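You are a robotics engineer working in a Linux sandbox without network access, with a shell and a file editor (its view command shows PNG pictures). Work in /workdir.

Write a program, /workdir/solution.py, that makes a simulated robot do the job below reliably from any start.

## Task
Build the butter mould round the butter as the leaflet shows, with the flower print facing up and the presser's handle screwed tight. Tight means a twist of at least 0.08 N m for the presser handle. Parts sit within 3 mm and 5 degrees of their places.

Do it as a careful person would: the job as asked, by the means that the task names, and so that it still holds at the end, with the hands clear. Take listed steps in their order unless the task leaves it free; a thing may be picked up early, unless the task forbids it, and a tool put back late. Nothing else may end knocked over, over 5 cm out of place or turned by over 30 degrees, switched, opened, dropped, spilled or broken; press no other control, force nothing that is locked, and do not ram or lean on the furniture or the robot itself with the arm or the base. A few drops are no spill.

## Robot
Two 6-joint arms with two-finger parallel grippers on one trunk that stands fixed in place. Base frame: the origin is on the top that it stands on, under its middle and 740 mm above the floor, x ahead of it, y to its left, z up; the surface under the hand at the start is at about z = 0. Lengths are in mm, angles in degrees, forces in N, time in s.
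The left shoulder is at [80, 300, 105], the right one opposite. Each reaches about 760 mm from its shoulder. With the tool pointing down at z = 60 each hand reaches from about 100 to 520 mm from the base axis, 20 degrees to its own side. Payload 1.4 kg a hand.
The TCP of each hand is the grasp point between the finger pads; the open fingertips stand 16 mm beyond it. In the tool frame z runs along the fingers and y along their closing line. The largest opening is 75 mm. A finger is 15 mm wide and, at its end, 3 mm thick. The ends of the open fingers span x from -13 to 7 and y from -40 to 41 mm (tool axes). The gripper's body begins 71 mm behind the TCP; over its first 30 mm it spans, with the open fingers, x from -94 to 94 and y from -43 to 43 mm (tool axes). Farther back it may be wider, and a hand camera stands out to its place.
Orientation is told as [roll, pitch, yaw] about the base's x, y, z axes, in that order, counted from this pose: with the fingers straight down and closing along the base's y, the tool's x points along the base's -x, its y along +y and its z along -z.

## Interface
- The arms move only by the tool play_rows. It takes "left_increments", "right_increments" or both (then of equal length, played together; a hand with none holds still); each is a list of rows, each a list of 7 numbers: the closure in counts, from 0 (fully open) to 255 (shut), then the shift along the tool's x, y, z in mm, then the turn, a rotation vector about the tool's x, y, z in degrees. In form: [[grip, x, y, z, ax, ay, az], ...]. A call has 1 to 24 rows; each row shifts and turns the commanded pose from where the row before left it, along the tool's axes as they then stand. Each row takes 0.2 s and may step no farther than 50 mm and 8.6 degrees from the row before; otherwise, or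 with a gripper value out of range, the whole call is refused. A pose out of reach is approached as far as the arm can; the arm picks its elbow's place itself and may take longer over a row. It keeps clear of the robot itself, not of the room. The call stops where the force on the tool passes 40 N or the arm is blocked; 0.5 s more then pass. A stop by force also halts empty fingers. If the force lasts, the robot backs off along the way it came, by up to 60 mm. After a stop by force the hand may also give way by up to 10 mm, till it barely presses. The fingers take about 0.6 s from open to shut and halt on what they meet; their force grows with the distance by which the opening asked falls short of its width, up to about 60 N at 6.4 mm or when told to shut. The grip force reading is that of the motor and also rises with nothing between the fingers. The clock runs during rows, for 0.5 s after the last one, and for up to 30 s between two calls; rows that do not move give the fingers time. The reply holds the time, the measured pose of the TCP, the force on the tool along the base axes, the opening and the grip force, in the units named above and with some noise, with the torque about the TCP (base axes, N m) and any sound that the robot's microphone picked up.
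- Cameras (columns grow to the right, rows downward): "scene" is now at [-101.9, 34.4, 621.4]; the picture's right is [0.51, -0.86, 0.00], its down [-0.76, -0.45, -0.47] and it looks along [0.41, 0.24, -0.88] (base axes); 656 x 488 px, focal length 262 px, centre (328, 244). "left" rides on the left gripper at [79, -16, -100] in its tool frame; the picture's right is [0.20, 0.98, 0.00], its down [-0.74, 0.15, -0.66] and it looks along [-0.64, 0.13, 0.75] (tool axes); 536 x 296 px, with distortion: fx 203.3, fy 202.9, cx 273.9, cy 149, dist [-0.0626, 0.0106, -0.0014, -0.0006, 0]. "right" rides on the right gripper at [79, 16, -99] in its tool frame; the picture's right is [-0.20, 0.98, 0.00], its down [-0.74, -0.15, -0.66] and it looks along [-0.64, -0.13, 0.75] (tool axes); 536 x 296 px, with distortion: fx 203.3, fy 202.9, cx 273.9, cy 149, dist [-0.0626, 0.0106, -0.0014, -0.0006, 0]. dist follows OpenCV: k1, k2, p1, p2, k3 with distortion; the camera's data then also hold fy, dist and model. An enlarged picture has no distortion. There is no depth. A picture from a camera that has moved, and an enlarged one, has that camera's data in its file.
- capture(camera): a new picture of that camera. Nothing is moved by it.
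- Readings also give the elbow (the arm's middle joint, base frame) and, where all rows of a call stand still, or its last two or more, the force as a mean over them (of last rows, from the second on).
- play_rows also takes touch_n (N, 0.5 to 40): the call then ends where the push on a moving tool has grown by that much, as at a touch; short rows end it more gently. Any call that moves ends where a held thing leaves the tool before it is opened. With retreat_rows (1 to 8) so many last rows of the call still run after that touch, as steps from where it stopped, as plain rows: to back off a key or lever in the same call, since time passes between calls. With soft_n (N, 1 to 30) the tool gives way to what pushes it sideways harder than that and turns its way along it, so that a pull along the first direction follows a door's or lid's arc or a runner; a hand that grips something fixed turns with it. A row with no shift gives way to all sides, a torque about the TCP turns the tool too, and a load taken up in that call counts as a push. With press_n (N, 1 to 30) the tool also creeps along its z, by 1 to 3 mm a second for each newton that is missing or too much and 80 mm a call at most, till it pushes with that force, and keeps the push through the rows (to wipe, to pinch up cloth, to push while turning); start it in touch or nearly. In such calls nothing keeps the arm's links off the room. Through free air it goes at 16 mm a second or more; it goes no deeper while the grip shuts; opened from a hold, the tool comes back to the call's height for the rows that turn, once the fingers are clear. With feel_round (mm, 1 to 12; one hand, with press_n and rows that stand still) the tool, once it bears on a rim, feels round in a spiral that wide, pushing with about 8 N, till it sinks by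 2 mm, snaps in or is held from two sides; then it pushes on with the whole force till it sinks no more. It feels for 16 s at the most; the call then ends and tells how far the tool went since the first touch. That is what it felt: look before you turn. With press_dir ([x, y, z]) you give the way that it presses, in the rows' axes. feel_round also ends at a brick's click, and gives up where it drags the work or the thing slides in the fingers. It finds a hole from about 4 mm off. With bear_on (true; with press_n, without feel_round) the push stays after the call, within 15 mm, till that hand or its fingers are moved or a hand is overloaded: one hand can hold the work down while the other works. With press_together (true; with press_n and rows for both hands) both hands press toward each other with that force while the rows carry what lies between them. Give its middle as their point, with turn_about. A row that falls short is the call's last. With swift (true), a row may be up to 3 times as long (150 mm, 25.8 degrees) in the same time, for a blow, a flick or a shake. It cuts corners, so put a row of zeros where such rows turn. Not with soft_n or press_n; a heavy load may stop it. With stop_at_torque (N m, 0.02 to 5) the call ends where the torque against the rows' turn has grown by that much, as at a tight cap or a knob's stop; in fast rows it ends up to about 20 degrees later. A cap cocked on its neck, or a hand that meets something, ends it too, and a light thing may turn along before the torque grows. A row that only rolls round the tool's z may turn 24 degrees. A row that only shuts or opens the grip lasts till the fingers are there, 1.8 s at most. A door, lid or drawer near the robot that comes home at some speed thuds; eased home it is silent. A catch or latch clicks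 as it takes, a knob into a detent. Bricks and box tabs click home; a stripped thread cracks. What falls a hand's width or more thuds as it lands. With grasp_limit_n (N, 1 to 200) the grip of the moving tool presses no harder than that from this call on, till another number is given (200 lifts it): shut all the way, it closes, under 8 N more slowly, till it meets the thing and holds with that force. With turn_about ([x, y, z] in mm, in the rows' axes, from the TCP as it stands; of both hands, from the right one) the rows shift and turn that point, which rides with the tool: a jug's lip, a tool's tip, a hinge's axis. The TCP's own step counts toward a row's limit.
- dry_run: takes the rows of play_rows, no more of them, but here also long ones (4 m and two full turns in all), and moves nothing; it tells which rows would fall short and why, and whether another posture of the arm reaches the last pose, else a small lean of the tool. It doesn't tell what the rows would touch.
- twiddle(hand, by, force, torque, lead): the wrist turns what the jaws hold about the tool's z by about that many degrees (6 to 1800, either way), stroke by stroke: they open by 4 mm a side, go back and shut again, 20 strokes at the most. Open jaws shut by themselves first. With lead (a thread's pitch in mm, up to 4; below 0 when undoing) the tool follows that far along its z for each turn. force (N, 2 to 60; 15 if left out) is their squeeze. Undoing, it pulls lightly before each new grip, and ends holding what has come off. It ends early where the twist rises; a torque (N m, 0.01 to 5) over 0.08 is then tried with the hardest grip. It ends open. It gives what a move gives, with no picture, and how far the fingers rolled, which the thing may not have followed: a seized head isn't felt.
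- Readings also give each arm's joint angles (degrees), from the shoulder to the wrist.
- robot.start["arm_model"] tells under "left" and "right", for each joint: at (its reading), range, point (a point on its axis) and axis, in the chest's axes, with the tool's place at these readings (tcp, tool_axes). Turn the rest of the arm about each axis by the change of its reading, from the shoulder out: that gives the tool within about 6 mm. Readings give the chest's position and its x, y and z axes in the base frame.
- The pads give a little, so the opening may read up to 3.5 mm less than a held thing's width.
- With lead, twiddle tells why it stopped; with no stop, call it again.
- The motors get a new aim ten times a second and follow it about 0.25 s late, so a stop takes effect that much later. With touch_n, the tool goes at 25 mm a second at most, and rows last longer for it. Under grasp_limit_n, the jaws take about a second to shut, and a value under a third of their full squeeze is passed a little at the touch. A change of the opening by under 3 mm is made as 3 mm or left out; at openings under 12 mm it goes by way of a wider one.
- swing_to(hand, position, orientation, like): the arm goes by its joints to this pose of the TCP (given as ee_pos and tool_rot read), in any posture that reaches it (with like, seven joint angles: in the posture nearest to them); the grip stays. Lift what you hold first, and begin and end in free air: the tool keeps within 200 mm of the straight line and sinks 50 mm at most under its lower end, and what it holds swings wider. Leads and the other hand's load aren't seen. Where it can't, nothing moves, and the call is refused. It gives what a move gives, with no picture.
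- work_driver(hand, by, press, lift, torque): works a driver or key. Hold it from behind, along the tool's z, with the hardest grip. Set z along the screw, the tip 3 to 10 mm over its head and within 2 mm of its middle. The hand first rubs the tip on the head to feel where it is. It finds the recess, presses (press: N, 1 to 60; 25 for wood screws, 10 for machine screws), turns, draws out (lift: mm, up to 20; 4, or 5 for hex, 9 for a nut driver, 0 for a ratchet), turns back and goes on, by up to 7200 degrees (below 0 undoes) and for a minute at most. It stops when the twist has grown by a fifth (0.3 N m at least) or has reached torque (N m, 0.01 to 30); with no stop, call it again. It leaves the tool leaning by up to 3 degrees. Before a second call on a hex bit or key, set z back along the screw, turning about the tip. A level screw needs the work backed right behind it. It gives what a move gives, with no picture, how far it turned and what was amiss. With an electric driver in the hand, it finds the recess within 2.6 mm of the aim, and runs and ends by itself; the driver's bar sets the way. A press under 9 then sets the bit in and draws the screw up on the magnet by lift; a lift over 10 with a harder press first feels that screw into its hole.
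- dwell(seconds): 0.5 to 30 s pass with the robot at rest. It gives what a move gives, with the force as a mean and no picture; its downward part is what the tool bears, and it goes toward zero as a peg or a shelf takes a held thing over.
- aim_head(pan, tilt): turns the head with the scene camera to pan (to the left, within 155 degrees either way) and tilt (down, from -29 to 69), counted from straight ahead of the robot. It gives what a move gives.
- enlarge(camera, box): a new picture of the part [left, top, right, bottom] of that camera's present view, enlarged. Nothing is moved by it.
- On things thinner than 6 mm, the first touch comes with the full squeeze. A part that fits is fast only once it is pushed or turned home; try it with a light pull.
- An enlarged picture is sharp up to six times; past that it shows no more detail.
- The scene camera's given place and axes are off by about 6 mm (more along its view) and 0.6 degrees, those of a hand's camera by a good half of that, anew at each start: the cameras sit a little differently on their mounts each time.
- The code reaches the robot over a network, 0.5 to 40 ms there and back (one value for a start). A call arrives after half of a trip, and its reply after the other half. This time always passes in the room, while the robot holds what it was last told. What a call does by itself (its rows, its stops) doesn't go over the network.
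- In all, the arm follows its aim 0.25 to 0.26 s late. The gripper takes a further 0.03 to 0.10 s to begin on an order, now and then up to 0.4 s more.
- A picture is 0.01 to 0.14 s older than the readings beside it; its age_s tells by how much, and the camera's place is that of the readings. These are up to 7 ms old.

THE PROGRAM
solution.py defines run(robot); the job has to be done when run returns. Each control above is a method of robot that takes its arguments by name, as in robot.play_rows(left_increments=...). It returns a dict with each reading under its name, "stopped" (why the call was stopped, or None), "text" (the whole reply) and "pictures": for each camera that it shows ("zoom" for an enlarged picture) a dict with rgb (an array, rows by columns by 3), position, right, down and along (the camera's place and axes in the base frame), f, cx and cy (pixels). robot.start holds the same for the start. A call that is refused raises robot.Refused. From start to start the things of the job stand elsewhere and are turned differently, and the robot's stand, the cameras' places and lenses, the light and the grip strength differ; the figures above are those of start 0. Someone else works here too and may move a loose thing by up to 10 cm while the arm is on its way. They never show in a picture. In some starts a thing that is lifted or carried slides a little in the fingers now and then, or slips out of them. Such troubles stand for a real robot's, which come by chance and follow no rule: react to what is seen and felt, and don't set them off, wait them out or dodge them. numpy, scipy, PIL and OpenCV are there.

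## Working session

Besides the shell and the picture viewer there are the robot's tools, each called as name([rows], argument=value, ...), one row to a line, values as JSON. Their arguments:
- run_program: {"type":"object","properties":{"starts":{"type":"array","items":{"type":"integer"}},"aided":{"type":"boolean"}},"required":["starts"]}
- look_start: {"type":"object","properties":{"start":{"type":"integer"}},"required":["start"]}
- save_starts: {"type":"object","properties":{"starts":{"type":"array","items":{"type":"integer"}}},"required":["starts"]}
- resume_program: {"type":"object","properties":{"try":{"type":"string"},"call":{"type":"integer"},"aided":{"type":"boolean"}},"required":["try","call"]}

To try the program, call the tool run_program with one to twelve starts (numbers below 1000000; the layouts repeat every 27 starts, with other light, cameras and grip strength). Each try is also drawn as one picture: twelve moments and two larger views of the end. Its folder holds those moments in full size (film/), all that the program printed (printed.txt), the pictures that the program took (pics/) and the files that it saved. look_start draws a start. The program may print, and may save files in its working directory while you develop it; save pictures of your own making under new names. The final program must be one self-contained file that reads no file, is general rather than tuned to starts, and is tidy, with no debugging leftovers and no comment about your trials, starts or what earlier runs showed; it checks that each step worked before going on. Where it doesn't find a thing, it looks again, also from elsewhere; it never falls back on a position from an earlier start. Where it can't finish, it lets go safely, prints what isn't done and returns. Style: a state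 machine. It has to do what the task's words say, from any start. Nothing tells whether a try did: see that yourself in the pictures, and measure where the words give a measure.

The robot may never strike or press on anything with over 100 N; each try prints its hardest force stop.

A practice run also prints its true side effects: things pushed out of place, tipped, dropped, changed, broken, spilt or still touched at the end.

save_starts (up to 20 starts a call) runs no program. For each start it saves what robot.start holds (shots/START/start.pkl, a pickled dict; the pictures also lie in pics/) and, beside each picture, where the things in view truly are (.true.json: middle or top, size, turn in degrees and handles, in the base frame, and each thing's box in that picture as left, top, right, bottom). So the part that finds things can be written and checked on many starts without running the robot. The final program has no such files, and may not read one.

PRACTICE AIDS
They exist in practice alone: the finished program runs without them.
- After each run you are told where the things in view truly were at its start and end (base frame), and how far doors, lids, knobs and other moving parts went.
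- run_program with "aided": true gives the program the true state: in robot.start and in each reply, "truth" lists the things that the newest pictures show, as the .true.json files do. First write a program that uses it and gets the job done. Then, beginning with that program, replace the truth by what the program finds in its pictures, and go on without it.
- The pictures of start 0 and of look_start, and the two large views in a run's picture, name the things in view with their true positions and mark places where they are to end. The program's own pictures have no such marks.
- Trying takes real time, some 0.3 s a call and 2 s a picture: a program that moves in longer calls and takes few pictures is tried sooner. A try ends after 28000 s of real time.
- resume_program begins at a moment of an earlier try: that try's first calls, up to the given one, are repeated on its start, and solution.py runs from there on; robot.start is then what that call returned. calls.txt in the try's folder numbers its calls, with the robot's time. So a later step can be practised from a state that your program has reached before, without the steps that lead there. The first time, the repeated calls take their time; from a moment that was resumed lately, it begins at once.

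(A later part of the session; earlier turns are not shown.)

```bash
cd /workdir; wc -l src/*.py; ls runs | tail -30; cat build.py
```

```text
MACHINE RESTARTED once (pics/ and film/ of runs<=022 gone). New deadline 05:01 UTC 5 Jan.
022 findings: butter crushed by grasp_limit closing (use position control instead); note_slid accepted wild fits at low support; check too strict; side boards knocked out (27, 32).
   117 src/arm.py
    49 src/explore_lib.py
   163 src/eyes.py
   112 src/find.py
    65 src/harness.py
     4 src/head.py
   425 src/job.py
   115 src/kin.py
    78 src/parts.py
   286 src/plan.py
   181 src/shape.py
   189 src/vision.py
   133 src/world.py
    40 src/x1.py
    40 src/x2.py
    22 src/x3.py
  2019 total
008_start9
009_start9
010_start0
010_start3
010_start9
011_start3
012_start3
013_start0
013_start1
013_start3
013_start9
014_start1
015_start0
015_start1
015_start3
015_start9
016_start0
017_start0
018_start9
019_start9
020_start9
021_start9
022_start27
022_start28
022_start29
022_start30
022_start31
022_start32
022_start33
022_start35
import sys,re,os
# build.py final | dev [checkpoint [state [extra.py]]]
src=''.join(open(f'/workdir/src/{n}.py').read() for n in 'head kin shape vision find parts arm world eyes plan job'.split())
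a=sys.argv[1:]+[None]*4
if a[0]=='final':
    src=''.join(l for l in src.splitlines(True) if not re.match(r'\s*(trace|show|mark)\(',l))
else:
    src+=open('/workdir/src/harness.py').read()+f"RESUME={a[1] and a[1]!='-' and os.path.abspath(a[1])!r}\nENTER={(a[2] if a[2]!='-' else None)!r}\n"+(open(a[3]).read() if a[3] else '')
open('/workdir/solution.py','w').write(src); compile(src,'solution.py','exec'); print(len(src.splitlines()),'lines')
```

```bash
cd /workdir; cat src/job.py
```

```text
# ---------------------------------------------------------------- the job

PARK = {"left": np.array([135.0, 60, 25, 30, 0, 0]), "right": np.array([-135.0, 60, 25, 30, 0, 0])}
OTHER = {"left": "right", "right": "left"}
SQUEEZE = {"butter": 2.5, "handle": 16.0}
PATIENCE = 12


class Job:
    """The state machine: each state is a method that returns the next state, or raises a Setback."""

    def __init__(self, robot):
        self.robot = robot
        self.arms = {side: Arm(robot, side) for side in MOUNT}
        self.world = World(self.arms, robot.start)
        self.eyes = Eyes(robot, self.world)
        self.filled, self.trued, self.failed, self.strokes = {}, set(), [], []
        self.leg = self.source = self.intent = self.trouble = self.gates = None
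        self.setbacks = 0

    def run(self, state):
        while state:
            mark(self, state)
            try:
                state = state()
            except (Setback, self.robot.Refused) as trouble:
                trace("SETBACK", trouble)
                self.setbacks, self.trouble = self.setbacks + 1, trouble
                state = self.recover if self.setbacks < PATIENCE else self.give_up

    # ---- helpers

    @property
    def arm(self):
        return self.arms[self.leg.side]

    @property
    def kind(self):
        return kind_of(self.leg.name)

    def carrying(self):
        return self.leg is not None and self.leg.name in self.world.children(self.leg.side)

    def gripping(self):
        return -4.5 < self.arm.reading("opening") - self.leg.grip.width < 2.5

    def balls(self, side):
        held = [np.c_[apply(self.world.value[n], skin(kind_of(n))[:, :3]), skin(kind_of(n))[:, 3]]
                for n in self.world.children(side) if kind_of(n) in BULK]
        return np.concatenate([hand_balls(side, self.arms[side].reading("opening")), *held])

    def travel(self, side, q, speed=1.0):
        arm = self.arms[side]
        path = find_path(self.world, side, arm.q, q, self.balls(side))
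        trace("travel", side, q, "none" if path is None else len(path))
        if path is None:
            raise Setback(f"the {side} arm has no clear way")
        arm.swing(path, speed)

    def rise(self, height):
        side = self.leg.side
        self.arm.follow([above(self.world, side, self.world.pose(side), h) for h in np.linspace(3, height, 5)], 0.3)

    def parked(self, side):
        return np.abs(self.arms[side].q - PARK[side]).max() < 5

    def park(self, side):
        if not self.parked(side):
            self.travel(side, PARK[side])

    def allowed(self, side, qs):
        """Shun a posture that has failed twice, and ask the robot about those that come close to its own body."""
        if sum(s == side and np.abs(q - qs[0]).max() < 3 for s, q in self.failed) > 1:
            return False
        T = self.world.tool_at(side, qs[0])
        toward = min((np.r_[at[:2] - T[:2, 3], 0] for at in (*MOUNT.values(), np.zeros(3))), key=np.linalg.norm)
        if np.linalg.norm(toward) > 270 and qs[0][2] < 125 or not self.parked(OTHER[side]):
            return True
        qs = np.r_[[above(self.world, side, T, height) for height in (85, 55)], qs[::-1]]
        closer = shift(*8 * toward / np.linalg.norm(toward))
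        good = self.arms[side].reaches(inverse(side, closer @ forward(side, qs)))
        trace(" allowed", side, qs[-1], good)
        return good

    def seat(self, goal):
        """A part's place, going by how the mould really stands."""
        world, T = self.world, PLACES[goal]
        if kind_of(goal) in ("end", "yoke", "presser"):
            a, b = (apply(world.value[self.filled[side]] @ inv(PLACES[side]), [T[0, 3], PLACES[side][1, 3], 93])
                    for side in ("side A", "side B"))
            skew = np.degrees((b[0] - a[0]) / 64) if goal != "presser" else 0
            T = flat(*((a + b) / 2)[:2], skew) @ shift(-T[0, 3]) @ T
        if goal == "handle":
            return world.pose("presser") @ shift(z=BULK["presser"][2])
        return world.pose("base") @ T

    def target(self):
        return self.seat(self.leg.goal) @ self.leg.place if self.leg.goal else self.leg.place

    def misplacement(self):
        """Shift and turn of the part from its target, in the target's axes."""
        return untwist(inv(self.target()) @ self.world.pose(self.leg.name))

    def pick_posture(self, height):
        leg = self.leg
        return entering(self.world, leg.side, SKEW_OUT.get(self.kind), self.source @ leg.spin, leg.grip.T, height)[0]

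    def place_posture(self, height, offset=np.eye(4)):
        leg, skew = self.leg, SKEW_IN.get(self.kind) if self.leg.goal else None
        return entering(self.world, leg.side, skew, self.target() @ offset, inv(self.world.value[leg.name]), height)[0]

    def watch(self):
        """Look at the carried part and the mould together, as a whole and close up."""
        leg, eyes, world = self.leg, self.eyes, self.world
        if not self.gripping():
            raise Setback(f"the {leg.name} has left the fingers")
        near = ["base", *world.children("base")] if leg.goal else []
        world.loosen(leg.name, spread([0.4, 0, 0.4, 0, 0.5, 0], inv(world.value[leg.name])))
        seen = False
        for span in (None, 75) if leg.goal else (None,):
            view = eyes.snap(leg.side, span and eyes.middle(leg.name), span)
            seen |= eyes.note(view, leg.name, least=0.35) or eyes.note_slid(view, leg.name)
            for name in near:
                eyes.note(view, name, least=0.4)
            show(self, view, "watch")
        trace("watch", seen, self.misplacement(), "in hand", untwist(world.value[leg.name] @ leg.spin @ leg.grip.T))

    # ---- states: getting ready

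    def wake(self):
        """Raise each hand, find its camera's true place by its fingers, and swing the arm out of the head's view."""
        for side, arm in self.arms.items():
            raised = np.array([-np.sign(MOUNT[side][1]) * 10, -5, 85, 20, 0, 0])
            arm.swing([arm.q - [0, 35, 0, 0, 0, 0], raised])
            for opening in (75, 25):
                arm.open(opening)
                view = self.eyes.snap(side)
                self.eyes.note(view, side, tries=2, least=0.3)
                show(self, view, "fingers")
            trace("lens", side, untwist(inv(self.eyes.mount[side]) @ self.world.value[side + " camera"]))
            arm.swing([np.r_[PARK[side][0], raised[1:]], PARK[side]])
        return self.survey

    def survey(self):
        for side in MOUNT:
            self.park(side)
        self.eyes.survey()
        return self.choose

    def choose(self):
        """Plan the next move for the first step of the leaflet that is not done."""
        world = self.world
        wanting = [goal for goal in PLACES if goal not in self.filled]
        if not wanting:
            return self.finish
        kind = kind_of(wanting[0])
        names = [n for n in world.things() if kind_of(n) == kind and n not in self.filled.values()]
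        if not names or "base" not in world.value:
            raise Setback(f"no {'base' if names else kind} is in sight")
        goals = {goal: self.seat(goal) for goal in wanting if kind_of(goal) == kind}
        held = None
        if self.carrying():
            names, held = [self.leg.name], self.leg.grip._replace(T=inv(world.value[self.leg.name]))
        leg = choose_leg(world, names, goals, self.leg and self.leg.side, self.eyes.bare, self.allowed, held)
        if leg is None:
            self.failed.clear()
            raise Setback(f"the {kind} is out of reach")
        self.leg = leg._replace(place=inv(goals[leg.goal]) @ leg.place) if leg.goal else leg
        trace("LEG", leg.name, leg.side, leg.goal, "lean", np.degrees(np.arctan2(-leg.grip.T[2, 0], -leg.grip.T[2, 2])), leg.grip.T[:3, 3], leg.cost, leg.place[:3, 3])
        if held:
            return self.carry
        if not self.parked(OTHER[leg.side]):
            self.park(OTHER[leg.side])
            return self.choose
        return self.approach if leg.side in self.trued else self.true_up

    def true_up(self):
        """Before an arm's first work, look over the table with its camera to learn how far its readings are off."""
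        side, world = self.leg.side, self.world
        self.trued.add(side)
        offsets = [world.pose(n)[:2, 3] - MOUNT[side][:2] for n in ("base", "rack", self.leg.name) if n in world.value]
        for x, y in sorted(offsets, key=lambda offset: np.linalg.norm(offset) > 550):
            self.travel(side, np.array([np.clip(np.degrees(np.arctan2(y, x)), -60, 60), -15, 105, 80, 0, 0]))
            view = self.eyes.snap(side)
            good = self.eyes.true_up(view)
            show(self, view, "true up")
            if good:
                break
        return self.choose

    # ---- states: moving a part

    def approach(self):
        """Bring the hand over the part and find it with the hand's camera."""
        leg, world = self.leg, self.world
        self.source = world.pose(leg.name)
        self.intent = self.pick_posture(0)
        self.arm.open(min(leg.grip.width + 18, 75))
        self.travel(leg.side, above(world, leg.side, self.source @ leg.spin @ leg.grip.T, leg.grip.depth + 70))
        view = self.eyes.snap(leg.side)
        found = self.eyes.take_in(view, leg.name)
        show(self, view, "approach")
        if not found:
            world.forget(leg.name)
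            raise Setback(f"the {leg.name} is gone")
        moved = untwist(inv(self.source) @ world.pose(leg.name))
        if np.abs(moved).max() > 15:
            raise Setback(f"the {leg.name} has been moved")
        return self.grasp

    def grasp(self):
        """Look again from close by, come down round the part, grip it and lift it clear."""
        leg, world, arm, kind = self.leg, self.world, self.arm, self.kind
        self.source = world.pose(leg.name)
        self.travel(leg.side, self.pick_posture(leg.grip.depth + 12), 0.7)
        seen = False
        for span in (None, 80):
            view = self.eyes.snap(leg.side, span and apply(self.source @ leg.spin, leg.grip.T[:3, 3]), span)
            seen |= self.eyes.note(view, leg.name, 1)
            show(self, view, "grasp")
        if not seen:
            raise Setback(f"the {leg.name} is not under the hand")
        self.source = world.pose(leg.name)
        arm.follow([self.pick_posture(h) for h in np.linspace(leg.grip.depth + 6, 2.5, 4)], 0.3)
        arm.follow([self.pick_posture(0)], 0.1)
        off = untwist(inv(world.pose(leg.side)) @ self.source @ leg.spin @ leg.grip.T)
        arm.shut(SQUEEZE.get(kind, 200))
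        trace("grasp", off, arm.reading("opening"), arm.reading("finger_force"))
        if not self.gripping():
            arm.open(leg.grip.width + 18)
            raise Setback(f"the fingers missed the {leg.name}")
        lift = max(entry_of(world, leg.name) + CLEAR, 20)
        nominal = inv(leg.spin @ leg.grip.T)
        doubt = [1.5, 0.5, 1.5, 4, 4, 4] if kind == "handle" else [1.2, 0.3, 1.2, 0.6, 1.5, 0.6]
        world.put(leg.name, twist(off * [1, 0, 1, 0, 1, 0]) @ nominal, spread(doubt, inv(nominal)), leg.side)
        arm.follow([self.pick_posture(h) for h in np.linspace(2, lift, 4)], 0.25)
        return self.carry

    def carry(self):
        leg, world, kind = self.leg, self.world, self.kind
        self.gates = list(GATES[kind]) if leg.goal else [0]
        self.intent = self.place_posture(leg.grip.drop if leg.goal else 0)
        aside = shift(y=20) if leg.goal and kind == "side" else np.eye(4)
        tool = self.target() @ aside @ inv(world.value[leg.name])
        self.travel(leg.side, above(world, leg.side, tool, self.gates[0] + 35), 0.7)
        if not self.gripping():
            raise Setback(f"the {leg.name} has left the fingers")
        view, expected = self.eyes.snap(leg.side), self.target()
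        self.eyes.note_slid(view, leg.name)
        if leg.goal and not self.eyes.take_in(view, "base"):
            raise Setback("the base is not under the hand")
        show(self, view, "carry")
        if np.abs(untwist(inv(expected) @ self.target())).max() > 15:
            raise Setback("the base has been moved")
        return self.line_up if leg.goal else self.set_down

    def set_down(self):
        arm = self.arm
        arm.follow([self.place_posture(12)], 0.4)
        self.watch()
        arm.follow([self.place_posture(h) for h in (6, 2)], 0.15)
        arm.follow([self.place_posture(-2)], 0.08, free=False)
        trace("down", self.misplacement())
        return self.release

    def line_up(self):
        """Come down to just over the next gate, by sight."""
        arm, gate = self.arm, self.gates[0]
        if self.misplacement()[2] > gate + 25:
            arm.follow([self.place_posture(gate + 14, shift(y=5 if self.kind == "side" else 0))], 0.4)
        self.watch()
        for height in (7, 3):
            arm.follow([self.place_posture(gate + height)], 0.1, free=gate == GATES[self.kind][0])
            trace("  fk ", self.misplacement(), arm.aim - arm.q)
            self.watch()
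        return self.push

    def push(self):
        """Press the part lightly through the gate, feeling round if it bears on the rim."""
        leg, arm, gate = self.leg, self.arm, self.gates[0]
        depth, through = max(gate - 7, leg.grip.drop - 2), max(gate - 2.5, leg.grip.drop + 1.5)
        arm.follow([self.place_posture(h) for h in np.linspace(gate + 1, depth, 3)], 0.06, free=False)
        trace("pushed", self.misplacement(), arm.reading("force"))
        for size in (1.5, 2.5, 3.5) if self.kind != "butter" else ():
            if self.misplacement()[2] > through:
                bias = -np.clip(self.misplacement()[:2], -2, 2)
                path = [self.place_posture(depth, shift(*bias + size * np.sin([a / 3, a]))) for a in np.arange(1, 19) * np.pi / 3]
                arm.play(arm.leading(path))
                trace("wiggled", self.misplacement(), arm.reading("force"))
                self.watch()
        if self.misplacement()[2] > through and self.kind != "butter":
            raise Setback(f"the {leg.name} does not go in")
        self.gates.pop(0)
        if self.kind == "handle":
            self.strokes = []
            return self.screw
        floor = self.gates[0] + 10 if self.gates else leg.grip.drop - 1
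        if depth > floor:
            arm.follow([self.place_posture(h) for h in np.linspace(depth, floor, 6)], 0.2, free=False)
        if self.gates:
            return self.line_up
        self.watch()
        return self.release

    def release(self):
        leg, world, arm, kind = self.leg, self.world, self.arm, self.kind
        arm.relax()
        arm.open(leg.grip.width + (7 if leg.grip.width < 20 and leg.goal else 14))
        hold, T = inv(world.value[leg.name]), world.pose(leg.name)
        if leg.goal:
            world.put(leg.name, inv(world.pose("base")) @ self.target(), spread([1, 1, 2, 1.5, 1.5, 1]), "base")
        else:
            self.eyes.stand(leg.name, shift(*(T - leg.place)[:2, 3]) @ leg.place, (3, 3, 3))
        skew = SKEW_IN.get(kind) if leg.goal else None
        arm.follow([entering(world, leg.side, skew, T, hold, h)[0] for h in np.linspace(2, leg.grip.depth + 10, 4)], 0.25)
        return self.check

    def check(self):
        """See that the part sits where it belongs."""
        leg, world = self.leg, self.world
        seen = False
        for span in (None, 90):
            view = self.eyes.snap(leg.side, span and self.eyes.middle(leg.name), span)
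            self.eyes.note(view, "base")
            seen |= self.eyes.note(view, leg.name, 1)
            show(self, view, "check")
        off = np.abs(self.misplacement())
        trace("CHECK", leg.name, seen, self.misplacement())
        if not seen:
            world.forget(leg.name)
            raise Setback(f"the {leg.name} is not where it was put")
        if leg.goal and (off[:3].max() > 2.3 or off[3:].max() > 3.5):
            raise Setback(f"the {leg.name} does not sit right")
        if leg.goal:
            self.filled[leg.goal], self.setbacks, self.failed = leg.name, 0, []
        return self.choose

    # ---- states: the handle

    def screw(self):
        """Turn the handle clockwise as far as the wrist goes; once it is tight, the light grip slips round it."""
        world, arm, side = self.world, self.arm, self.leg.side
        height, axis = self.misplacement()[2], self.target()[:3, 3]
        tool = self.target() @ shift(z=height + (-2.5 if height > 8 else 1.0)) @ inv(world.value["handle"])
        sweep = max(screw_sweep(world, side, tool, axis), 20)
        twists = []
        for angles in np.array_split(np.arange(5, sweep + 1, 5.0), 3):
            arm.play(arm.leading(world.joints_for(side, about(axis, -angles) @ tool)))
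            twists.append(arm.reading("torque")[2])
        trace("stroke", height, sweep, twists, arm.reading("force"), arm.reading("finger_force"))
        self.strokes.append((sweep, twists))
        arm.relax()
        arm.open(52)
        world.put("handle", shift(z=BULK["presser"][2] + height), spread([0.3, 0.3, 1.5, 1, 1, 0]), "presser")
        world.loosen("presser", spread([1.5, 0.8, 0.2, 0.3, 0.3, 1.5]))
        return self.regrip

    def regrip(self):
        """Swing the open fingers back round the handle, see how far down it is, and grip it anew unless it is tight."""
        world, eyes, arm, side = self.world, self.eyes, self.arm, self.leg.side
        spins, grips = turn("z", np.arange(0, 360, 10.0)), [grip for grip in GRIPS["handle"] if grip.T[2, 2] < -0.7]
        stud, axis = self.seat("handle"), self.seat("handle")[:3, 3]
        tools = stud @ shift(z=self.misplacement()[2]) @ spins[:, None] @ np.array([grip.T for grip in grips])
        k, g = np.unravel_index((screw_sweep(world, side, tools, axis) - 250 * tools[..., 2, 2]).argmax(), tools.shape[:2])
        now = world.pose(side)
        back = wrap(yaw_of(tools[k, g]) - yaw_of(now) - 90) + 90
        path = [about(axis, back * t) @ blend(now, about(axis, -back) @ tools[k, g], t) for t in np.linspace(0.1, 1, 10)]
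        arm.follow(world.joints_for(side, np.array(path)), 0.8)
        seen = False
        for span in (None, 75):
            view = eyes.snap(side, span and axis + 15 * UP, span)
            for name in ["base", *world.children("base")]:
                eyes.note(view, name)
            seen |= eyes.note(view, "handle", 1)
            show(self, view, "regrip")
        if not seen:
            world.forget("handle")
            raise Setback("the handle has come off the stud")
        self.leg = self.leg._replace(grip=grips[g], spin=np.eye(4), place=spins[k])
        height = self.misplacement()[2]
        running = np.median([twists for _, twists in self.strokes[:5]])
        resisted = [max(twists) - running for _, twists in self.strokes[-2:]]
        trace("regrip", height, "lean", np.degrees(np.arccos(-grips[g].T[2, 2])), back, resisted, untwist(world.value["presser"]))
        if height < 2.5 and min(resisted) > 0.11:
            self.filled["handle"] = "handle"
            self.rise(45)
            return self.choose
        if sum(sweep for sweep, _ in self.strokes) > 2500:
            raise Setback("the handle does not come tight")
        arm.follow([world.joints_for(side, self.target() @ shift(z=height) @ grips[g].T)], 0.1)
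        arm.shut(SQUEEZE["handle"])
        world.put("handle", inv(grips[g].T), spread([0.5] * 6), side)
        return self.screw

    # ---- states: after a setback, and the end

    def recover(self):
        """Get the hand clear, take stock of what it holds, and doubt what has been seen."""
        leg, world = self.leg, self.world
        if leg is None:
            return self.survey
        if self.intent is not None:
            self.failed.append((leg.side, self.intent))
            self.intent = None
        if self.carrying() and not self.gripping():
            world.forget(leg.name)
        world.loosen(leg.side, spread(2 * SLACK))
        if world.pose(leg.side)[2, 3] < 230 and not self.parked(leg.side):
            self.rise(50)
        return self.choose if self.carrying() else self.survey

    def finish(self):
        for side in MOUNT:
            self.park(side)
        print("The mould is built and its handle is tight.")

    def give_up(self):
        print(f"Not done: {', '.join(goal for goal in PLACES if goal not in self.filled)} ({self.trouble}).")


def run(robot):
    job = Job(robot)
    job.run(job.wake)
```

```bash
cd /workdir; cat src/head.py src/kin.py src/arm.py src/world.py src/eyes.py
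```

```text
import re
from collections import namedtuple

import cv2
import numpy as np
from scipy.spatial.transform import Rotation

UP = np.array([0.0, 0.0, 1.0])


def pose(rot=None, pos=(0, 0, 0)):
    T = np.eye(4)
    if rot is not None:
        T[:3, :3] = rot
    T[:3, 3] = pos
    return T


def shift(x=0.0, y=0.0, z=0.0):
    return pose(None, (x, y, z))


def turn(axis, degrees):
    c, s = np.cos(np.radians(degrees)), np.sin(np.radians(degrees))
    i, j = {"x": (1, 2), "y": (2, 0), "z": (0, 1)}[axis]
    T = np.zeros(np.shape(degrees) + (4, 4)) + np.eye(4)
    T[..., i, i], T[..., i, j], T[..., j, i], T[..., j, j] = c, -s, s, c
    return T


def flat(x, y, yaw, z=0.0):
    return shift(x, y, z) @ turn("z", yaw)


def inv(T):
    return pose(T[:3, :3].T, -T[:3, :3].T @ T[:3, 3])


def apply(T, points):
    points = np.asarray(points, float)
    if T.ndim == 2:
        return points @ T[:3, :3].T + T[:3, 3]
    return points @ np.swapaxes(T[..., :3, :3], -1, -2) + T[..., None, :3, 3]


def rotvec(T):
    return np.degrees(Rotation.from_matrix(T[:3, :3]).as_rotvec())


def twist(v):
    return pose(Rotation.from_rotvec(np.radians(v[3:6])).as_matrix(), v[:3])


def untwist(T):
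    return np.r_[T[:3, 3], rotvec(T)]


def yaw_of(T):
    return np.degrees(np.arctan2(T[1, 0], T[0, 0]))


def wrap(angle, period=360.0):
    return (angle + period / 2) % period - period / 2


def blend(A, B, t):
    return A @ twist(untwist(inv(A) @ B) * t)


DOWN = turn("y", 180)
MOUNT = {"left": np.array([60.0, 300.0, 105.0]), "right": np.array([60.0, -300.0, 105.0])}
SHOULDER, UPPER, FORE, BEND, LINK = 20.0, 264.0, 252.24, 13.76, 74.0
CRANK = np.array([44.0, 0.0, 166.3])
LOW = np.array([-140.0, -88.0, 22.0, -88.0, -80.0, -118.0])
HIGH = np.array([140.0, 118.0, 165.0, 88.0, 80.0, 118.0])


def frames(side, q):
    """Frames of upper arm, forearm, wrist link and tool, for one or many sets of joint angles."""
    q = np.moveaxis(np.asarray(q, float), -1, 0)
    upper = pose(None, MOUNT[side]) @ turn("z", q[0]) @ shift(SHOULDER) @ turn("y", q[1])
    fore = upper @ shift(z=UPPER) @ turn("y", q[2] - BEND)
    link = fore @ shift(z=FORE) @ turn("y", q[3] + BEND)
    tool = link @ shift(z=LINK) @ turn("x", -q[4]) @ turn("z", q[5]) @ shift(*CRANK)
    return upper, fore, link, tool


def forward(side, q):
    return frames(side, q)[-1]


def inverse(side, T):
    """Joint angles for one or many tool poses; beyond the arm's length the elbow comes out past its stop."""
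    R = T[..., :3, :3]
    w = T[..., :3, 3] - R @ CRANK - MOUNT[side]
    heading = np.arctan2(w[..., 1], w[..., 0])
    R = turn("z", -np.degrees(heading))[..., :3, :3] @ R
    swing = np.arcsin(np.clip(R[..., 1, 2], -1, 1))
    pitch = np.arctan2(R[..., 0, 2], R[..., 2, 2]) % (2 * np.pi)
    r = np.hypot(w[..., 0], w[..., 1]) - SHOULDER - LINK * np.sin(pitch)
    z = w[..., 2] - LINK * np.cos(pitch)
    c = np.clip((r * r + z * z - UPPER ** 2 - FORE ** 2) / (2 * UPPER * FORE), -1, 1)
    elbow = np.arccos(c)
    lift = np.arctan2(r, z) - np.arctan2(FORE * np.sin(elbow), UPPER + FORE * c)
    normal = R[..., 0, :] * np.cos(pitch)[..., None] - R[..., 2, :] * np.sin(pitch)[..., None]
    roll = np.arctan2(-normal[..., 1], normal[..., 0])
    q = np.degrees(np.stack([heading, lift, elbow, pitch - lift - elbow, swing, roll], -1))
    return q + [0, 0, BEND, -BEND, 0, 0]


def leeway(q, daring=0.0):
    """Degrees to the nearest end of a joint's useful range, or to where the hand may fold back on to the upper arm."""
    fold = 166 + daring - 11 * np.cos(np.radians(q[..., 5])) - 0.35 * q[..., 3] - q[..., 2]
    return np.minimum(np.minimum(q - LOW, HIGH - q).min(-1), fold)


def tool_pose(reply, side):
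    rot = Rotation.from_euler("xyz", reply[side + "_tool_rot"], degrees=True).as_matrix()
    return pose(rot @ DOWN[:3, :3], reply[side + "_ee_pos"])


# ---------------------------------------------------------------- driving an arm

class Setback(Exception):
    """A step has not worked."""


class Arm:
    """One arm: what it is told, where it reads, and how far its soft joints trail their aim."""

    def __init__(self, robot, side):
        self.robot, self.side, self.reply = robot, side, robot.start
        self.q = inverse(side, tool_pose(robot.start, side))
        self.aim, self.way, self.grip = self.q.copy(), np.zeros(6), 0
        self.lag = np.c_[np.zeros(6), DRAG]
        self.lag_cov = np.array([np.diag([d, 0.4 * d]) ** 2 for d in DRAG])

    def reading(self, name):
        return self.reply[f"{self.side}_{name}"]

    def rows(self, aims, longest=np.inf, widest=np.inf):
        poses, rows = forward(self.side, np.r_[[self.aim], aims]), []
        for A, B in zip(poses, poses[1:]):
            step = untwist(inv(A) @ B)
            parts = int(max(np.linalg.norm(step[:3]) / longest, np.linalg.norm(step[3:]) / widest)) + 1
            stops = [blend(A, B, k / parts) for k in range(parts + 1)]
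            rows += [[self.grip, *untwist(inv(a) @ b).tolist()] for a, b in zip(stops, stops[1:])]
        return rows

    def play(self, aims, **options):
        """A row to each set of joint angles."""
        rows = self.rows(aims, 49, 8.5)
        for first in range(0, len(rows), 24):
            self.reply = self.robot.play_rows(**{self.side + "_increments": rows[first:first + 24]}, **options)
            self.q = inverse(self.side, tool_pose(self.reply, self.side))
            if self.reply["stopped"] or "out of reach" in self.reply["text"]:
                self.aim, self.way = self.q + (0 if self.reply["stopped"] else self.lag[:, 0]), np.zeros(6)
                raise Setback(f"the {self.side} arm stopped: {self.reply['stopped'] or 'out of reach'}")
        self.aim = np.array(aims[-1])

    def reaches(self, qs):
        """Whether the robot would let the arm go through these postures without meeting its own body."""
        stops = [self.aim, folded(self.aim), folded(qs[0]), qs[0]]
        path = [p for a, b in zip(stops, stops[1:]) for p in np.linspace(a, b, 5)[1:]]
        rows = self.rows(np.r_[path, qs[1:]] + self.lag[:, 0])
        try:
            text = self.robot.dry_run(**{self.side + "_increments": rows})["text"]
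        except self.robot.Refused:
            return True
        return all(int(row) < len(path) for row in re.findall(r"\d+", text.split("(")[0]))

    def leading(self, path):
        """Aims that lie ahead of the path by each joint's sag and friction."""
        aims, anchor = [], self.q.copy()
        for q in path:
            moves = np.abs(q - anchor) > 0.15 * DRAG
            self.way = np.where(moves, np.sign(q - anchor), self.way)
            anchor = np.where(moves, q, anchor)
            aims.append(q + self.lag[:, 0] + self.way * self.lag[:, 1])
        return aims

    def follow(self, path, speed=1.0, free=True):
        """Ease along joint angles; a move through free air also teaches the joints' lag."""
        path = np.r_[[self.q], path]
        poses = forward(self.side, path)
        steps = np.array([untwist(inv(A) @ B) for A, B in zip(poses, poses[1:])])
        cost = np.maximum(np.linalg.norm(steps[:, :3], axis=1) / 40, np.linalg.norm(steps[:, 3:], axis=1) / 7) / speed
        along = np.r_[0, np.cumsum(cost + 1e-9)]
        count = np.arange(int(along[-1] + 2.2))
        pace = np.cumsum(np.minimum(np.minimum(count + 1, count[::-1] + 0.6) / 2.5, 1.0))
        rows = np.stack([np.interp(pace / pace[-1] * along[-1], along, joint) for joint in path.T], 1)
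        before = self.q
        self.play(self.leading(rows))
        if free:
            self.learn(before)

    def learn(self, before):
        travel = min(np.linalg.norm(self.q - before) / 40, 1.5)
        for j in range(6):
            self.lag_cov[j] += np.diag([0.6, 0.2]) ** 2 * DRAG[j] ** 2 * (travel ** 2 + 0.02)
            if abs(self.q[j] - before[j]) > 0.15 * DRAG[j]:
                h = np.array([1.0, self.way[j]])
                gain = self.lag_cov[j] @ h / (h @ self.lag_cov[j] @ h + (0.15 * DRAG[j]) ** 2)
                self.lag[j] += gain * (self.aim[j] - self.q[j] - h @ self.lag[j])
                self.lag_cov[j] -= np.outer(gain, h @ self.lag_cov[j])
        self.lag[:, 1] = np.clip(self.lag[:, 1], 0.2 * DRAG, 2.5 * DRAG)

    def swing(self, stops, speed=1.0):
        """Through sets of joint angles, straight in the joints."""
        stops = [self.q, *stops]
        self.follow(np.concatenate([between(a, b, 3.0)[1:] for a, b in zip(stops, stops[1:])]), speed)

    def relax(self):
        """Stop pressing: aim at where the arm is."""
        self.way = np.zeros(6)
        self.play([self.q + self.lag[:, 0]])

    def open(self, opening):
        self.grip = int(np.clip(round(255 * (1 - opening / 75)), 0, 255))
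        self.play([self.aim])

    def shut(self, force):
        """Grip with this force; a gentle grip closes slowly and must be done within the call."""
        self.grip = 255
        self.play([self.aim] * (16 if force < 8 else 3), grasp_limit_n=force)


def folded(q):
    return np.r_[q[0], -10, 90, 35, 0, q[5]]


def between(a, b, step):
    return np.linspace(a, b, int(np.abs(np.subtract(b, a)).max() / step) + 2)


DRAG = np.array([0.3, 0.7, 0.7, 0.5, 0.5, 0.5])


# ---------------------------------------------------------------- what is known of arms, cameras and things

Sighting = namedtuple("Sighting", "support weakest amount move surprise H before after")
UNSHARP = spread([0.12, 0.12, 0.12, 0.08, 0.08, 0.08])
SLACK = np.array([1.2, 1.2, 1.2, 0.3, 0.3, 0.3])


def kind_of(name):
    return name.split()[0]


class World:
    """A tree of poses, each in its parent's axes, that one Kalman filter estimates together."""

    def __init__(self, arms, start):
        self.arms, self.value, self.parent, self.slot = arms, {}, {}, {}
        self.cov = np.zeros((0, 0))
        self.seen_at = {side: arm.q for side, arm in arms.items()}
        self.put("head", np.eye(4), spread(np.zeros(6)))
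        self.put("scene camera", np.eye(4), spread([4, 4, 8, 0.45, 0.45, 0.45]), "head")
        for side in arms:
            self.add_arm(side, inv(tool_pose(start, side)) @ camera_pose(start["pictures"][side]))

    def add_arm(self, side, lens):
        """Joints read off by some degrees, in such a way that the tool's position reads about true where it starts."""
        self.put(side + " stand", np.eye(4), spread([4, 4, 4, 0.2, 0.2, 0.1], pose(None, MOUNT[side])))
        self.put(side + " joints", np.zeros(6), spread([1, 1, 1, 4, 2, 3.5]), side + " stand")
        self.put(side, np.eye(4), spread(SLACK), side + " joints")
        self.put(side + " camera", lens, spread([2, 2, 2, 0.3, 0.3, 0.3]), side)
        q, mix = self.arms[side].q, np.eye(len(self.cov))
        mix[self.slot[side + " stand"], self.slot[side + " joints"]][:3] = (forward(side, q) - forward(side, q + np.eye(6)))[:, :3, 3].T
        self.cov = mix @ self.cov @ mix.T

    def put(self, name, value, cov, parent=None):
        if name not in self.slot:
            self.slot[name] = slice(len(self.cov), len(self.cov) + 6)
            self.cov = np.pad(self.cov, (0, 6))
        at = self.slot[name]
        self.cov[at], self.cov[:, at] = 0, 0
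        self.cov[at, at], self.value[name], self.parent[name] = cov, value, parent

    def loosen(self, name, cov):
        self.cov[self.slot[name], self.slot[name]] += cov

    def forget(self, name):
        for child in self.children(name):
            self.forget(child)
        self.value.pop(name, None)

    def children(self, name):
        return [n for n in self.value if self.parent[n] == name]

    def things(self):
        return [n for n in self.value if kind_of(n) in BULK]

    def drift(self, side):
        """The part of an arm's error that its joint offsets miss changes as the arm moves."""
        travel = np.linalg.norm(self.arms[side].q - self.seen_at[side])
        if travel > 0.15:
            kept, at = np.exp(-travel / 90 - 0.02), self.slot[side]
            self.value[side] = twist(untwist(self.value[side]) * kept)
            self.cov[at] *= kept
            self.cov[:, at] *= kept
            self.loosen(side, spread(SLACK) * (1 - kept ** 2))
            self.seen_at[side] = self.arms[side].q

    def local(self, name):
        if name.endswith("joints"):
            return forward(kind_of(name), self.arms[kind_of(name)].q + self.value[name])
        if name in self.arms:
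            self.drift(name)
        return self.value[name]

    def pose(self, name):
        return np.eye(4) if name is None else self.pose(self.parent[name]) @ self.local(name)

    def leverage(self, name):
        """How a small change of each estimate moves this frame, in its own axes."""
        if name is None:
            return np.zeros((6, len(self.cov)))
        back, own = inv(self.local(name)), np.eye(6)
        if name.endswith("joints"):
            side = kind_of(name)
            own = np.array([untwist(back @ T) * 100 for T in forward(side, self.arms[side].q + self.value[name] + own / 100)]).T
        H = adjoint(back) @ self.leverage(self.parent[name])
        H[:, self.slot[name]] += own
        return H

    def joints_for(self, side, T):
        """The joint readings at which the tool truly has this pose, or these."""
        return inverse(side, inv(self.value[side + " stand"]) @ T @ inv(self.local(side))) - self.value[side + " joints"]

    def tool_at(self, side, q):
        return self.value[side + " stand"] @ forward(side, q + self.value[side + " joints"]) @ self.local(side)

    def shape(self, name):
        return make_hand(self.arms[name].reading("opening")) if name in self.arms else SHAPES[kind_of(name)]

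    def surroundings(self, view, leaving):
        """All that may hide a thing in this view or lie behind it."""
        names = [n for n in [*self.things(), *self.arms] if n not in leaving]
        shapes = [self.shape(n).moved(self.pose(n)) for n in names]
        if view.camera == "scene camera":
            shapes += [limbs(side, arm.q) for side, arm in self.arms.items()]
        return Shape.joined(shapes)

    def sight(self, view, name, tries=3, along=()):
        """Fit a thing, and others along with it as one piece, to a picture, without believing it yet."""
        view.T, T = self.pose(view.camera), self.pose(name)
        H = self.leverage(name) - adjoint(inv(T) @ view.T) @ self.leverage(view.camera)
        before = H @ self.cov @ H.T + UNSHARP
        shape = Shape.joined([self.shape(name), *(self.shape(n).moved(inv(T) @ self.pose(n)) for n in along)])
        found = fit(shape, T, before, [view], self.surroundings(view, [name, *along]), tries)
        move = untwist(inv(T) @ found.T)
        return Sighting(found.support, found.weakest, found.amount, move, move @ np.linalg.solve(before, move), H, before, found.cov)

    def believe(self, s):
        gain = np.linalg.solve(s.before, s.H @ self.cov).T
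        self.cov -= gain @ (s.before - s.after) @ gain.T
        self.cov = (self.cov + self.cov.T) / 2
        change = gain @ s.move
        for name, value in self.value.items():
            step = change[self.slot[name]]
            self.value[name] = value + step if name.endswith("joints") else value @ twist(step)


def limbs(side, q):
    upper, fore, link, tool = frames(side, q)
    bars = [(upper, (-50, 50, -50, 50, -110, UPPER + 45)), (fore, (-75, 40, -45, 45, 0, FORE + 35)),
            (link, (-45, 45, -45, 45, -30, LINK + 35)), (tool, (-80, 0, -40, 40, -260, -85))]
    return Shape.joined([Shape().solid(box_planes(box), "hand").moved(T) for T, box in bars])


# ---------------------------------------------------------------- looking

LOOSE = ["leaflet", "crock", "bowl", "base", "rack", "butter", "saucer", "plate", "presser", "yoke 1", "yoke 2", "handle"]
SCENERY = {"leaflet": 0.3, "crock": 0.3, "bowl": 0.25, "saucer": 0.6}


class Eyes:
    """Takes pictures and brings the world up to date with them."""

    def __init__(self, robot, world):
        self.robot, self.world = robot, world
        self.lens = {camera: View(picture) for camera, picture in robot.start["pictures"].items()}
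        self.mount = {side: world.value[side + " camera"] for side in world.arms}
        self.table = None

    def snap(self, camera, at=None, span=None):
        """A picture; given a place, one enlarged to show about that many mm round it."""
        if at is None:
            reply = self.robot.capture(camera=camera)
        else:
            lens = self.lens[camera]
            lens.T = self.world.pose(camera + " camera")
            depth = max((at - lens.T[:3, 3]) @ lens.T[:3, 2], 50.0)
            half = lens.size / 2 * np.clip(span * lens.f / depth / lens.size[1], 1 / 6, 0.9)
            middle = np.clip(lens.project(at), half, lens.size - half)
            reply = self.robot.enlarge(camera=camera, box=np.r_[middle - half, middle + half].round().tolist())
        view = View(reply["pictures"][camera if at is None else "zoom"])
        if camera == "scene":
            self.world.value["head"] = view.T
        else:
            self.world.arms[camera].q = inverse(camera, view.T @ inv(self.mount[camera]))
        view.camera = camera + " camera"
        view.T = self.world.pose(view.camera)
        return view

    def middle(self, name):
        return apply(self.world.pose(name), [0, 0, BULK[kind_of(name)][2] / 2])

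    def note(self, view, name, tries=0, whole=False, least=0.45):
        """Believe a thing's fit if it is good and about where it was expected."""
        s = self.world.sight(view, name, tries, self.world.children(name) if whole else ())
        good = s.support > least and s.amount > 8 and s.surprise < 30
        trace(" note", name, s.support, s.weakest, int(s.amount), s.surprise, s.move, good)
        if good:
            self.world.believe(s)
        return good

    def note_slid(self, view, name):
        """Find a part anew that may have slid or turned between the fingers."""
        self.world.loosen(name, spread([3, 0.1, 3, 0.3, 4, 0.3], inv(self.world.value[name])))
        return self.note(view, name, 3, least=0.35)

    def in_view(self, view):
        """The things on the table that a hand's camera faces, the largest first."""
        world = self.world
        return [n for n in LOOSE if n in world.value and world.parent[n] is None and n not in SCENERY and self.faces(view, n)]

    def true_up(self, view):
        """Learn how far an arm's readings are off from all things in view together, so that no moved one misleads."""
        world, names = self.world, self.in_view(view)
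        if names:
            s = world.sight(view, names[0], 4, names[1:] + [child for n in names for child in world.children(n)])
            trace("true_up", names, s.support, int(s.amount), s.surprise, s.move)
            if s.support > 0.3 and s.amount > 40:
                world.believe(s._replace(after=s.after + 0.02 * s.before))
                return sum(self.note(view, n, 1, True) for n in names) > 0
        return False

    def take_in(self, view, wanted):
        """Fit what stands in a hand's view; look round for the wanted thing if it is not where it was."""
        world = self.world
        wanted = world.parent[wanted] or wanted
        for name in self.in_view(view):
            if name != wanted:
                self.note(view, name, 3, True)
        if self.note(view, wanted, 3, True):
            return True
        T = world.pose(wanted)
        self.stand(wanted, T, (14, 14, 8))
        return self.note(view, wanted, 4, True, 0.55) or self.search(view, wanted, [levelled(kind_of(wanted), T)], T[:3, 3], 150)

    def faces(self, view, name):
        offset = apply(inv(view.T), self.middle(name))
        return 50 < offset[2] < 500 and view.covers(view.project(self.middle(name)), 15)

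    def bare(self, points):
        """Whether the head saw nothing but table at these points."""
        return lookup(self.table.maps["table"], self.table.project(points)[None]).mean() > 0.93

    def stand(self, name, T, doubt=(8, 8, 7)):
        """Suppose a thing at rest on the table."""
        kind, (x, y, yaw) = kind_of(name), doubt
        height, lean = {"handle": (0.7, 2.0), "butter": (2.0, 0.3)}.get(kind, (0.2, 0.1))
        middle = apply(T, [0, 0, BULK[kind][2] / 2])
        self.world.put(name, T, spread([x, y, height, lean, lean, yaw], inv(T) @ shift(*middle)))

    def holed(self, view, name):
        """Whether a plate shows the dark pin holes of the print plate."""
        def brightness(points):
            return lookup(view.colour, view.project(apply(self.world.pose(name), points))[None])[0, :, 0]
        z = BULK[name][2]
        holes = [np.median(brightness(np.c_[circle(x, 0, 2, 6), np.full(6, z)])) for x in (-42, 42)]
        return min(holes) < 0.68 * np.median(brightness(grid([-48, -42, 42, 48], [-12, 12], [z])))

    def identify(self, view, name, T, rest):
        """Try a thing at a place that its colour suggests; keep it there if its edges bear that out."""
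        kind, world = kind_of(name), self.world
        kept = world.value.copy(), world.parent.copy(), world.cov.copy()
        stubby = np.ptp(apply(rest, corners(kind))[:, :2], axis=0).max() < 80
        trials, doubt = [], (5, 5, 15) if stubby else (8, 8, 7)
        for yaw in range(0, 360, 45 if stubby else 180 if kind in ("rack", "side", "yoke") else 360):
            self.stand(name, T @ turn("z", yaw) @ rest, doubt)
            trials.append((world.sight(view, name, 1 if stubby else 3, world.children(name)), yaw))
        s, yaw = max(trials, key=lambda trial: trial[0].support * np.sqrt(trial[0].amount))
        self.stand(name, T @ turn("z", yaw) @ rest, doubt)
        size = np.sum(BULK[kind]) * view.f / np.linalg.norm(self.middle(name) - view.T[:3, 3])
        good = s.support > 0.4 and s.amount > 0.15 * size and s.surprise < 40
        if good:
            world.believe(s)
            view.T = world.pose(view.camera)
            good = kind not in ("plate", "presser") or self.holed(view, name) == (kind == "plate")
        trace("identify", name, T[:2, 3], s.support, s.amount / size, s.surprise, good)
        if not good:
            world.value, world.parent = kept[:2]
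            world.cov = np.pad(kept[2], (0, len(world.cov) - len(kept[2])))
        return good

    def search(self, view, name, rests, around=None, reach=0.0):
        """Find a thing that rests in one of these ways, anywhere on the table in this view or within reach of a place."""
        kind, world = kind_of(name), self.world
        leaving = [name, *world.children(name)]
        hidden = cover(view, [apply(world.pose(n), corners(kind_of(n))) for n in world.things()
                              if n not in leaving and (kind_of(n), kind) != ("saucer", "butter")])
        if not hasattr(view, "maps"):
            view.maps = colour_maps(view)
        spots = [(*found, rest) for rest in rests for found in spot(kind, outline(kind, rest), view, hidden, 4, around, reach)]
        for score, T, rest in sorted(spots, key=lambda found: -found[0]):
            if score < SCENERY.get(kind, 0.3):
                break
            if kind in SCENERY:
                self.stand(name, T)
                return True
            close = self.snap("scene", T[:3, 3] + 20 * UP, 2.2 * BULK[kind][0] + 90) if view.camera == "scene camera" else view
            if self.identify(close, name, T, rest):
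                return True
        return False

    def survey(self):
        """Look over the table with the head for all that is not known yet."""
        world = self.world
        view = self.snap("scene")
        view.maps = colour_maps(view)
        for name in LOOSE:
            if name in world.value:
                continue
            if name == "rack":
                for board, T in IN_RACK.items():
                    world.put(board, T, spread([2, 0.6, 0.2, 1, 0.1, 0.3]), "rack")
            if not self.search(view, name, [USUAL_REST.get(kind_of(name), np.eye(4))]):
                world.forget(name)
        self.table = self.table or view
```

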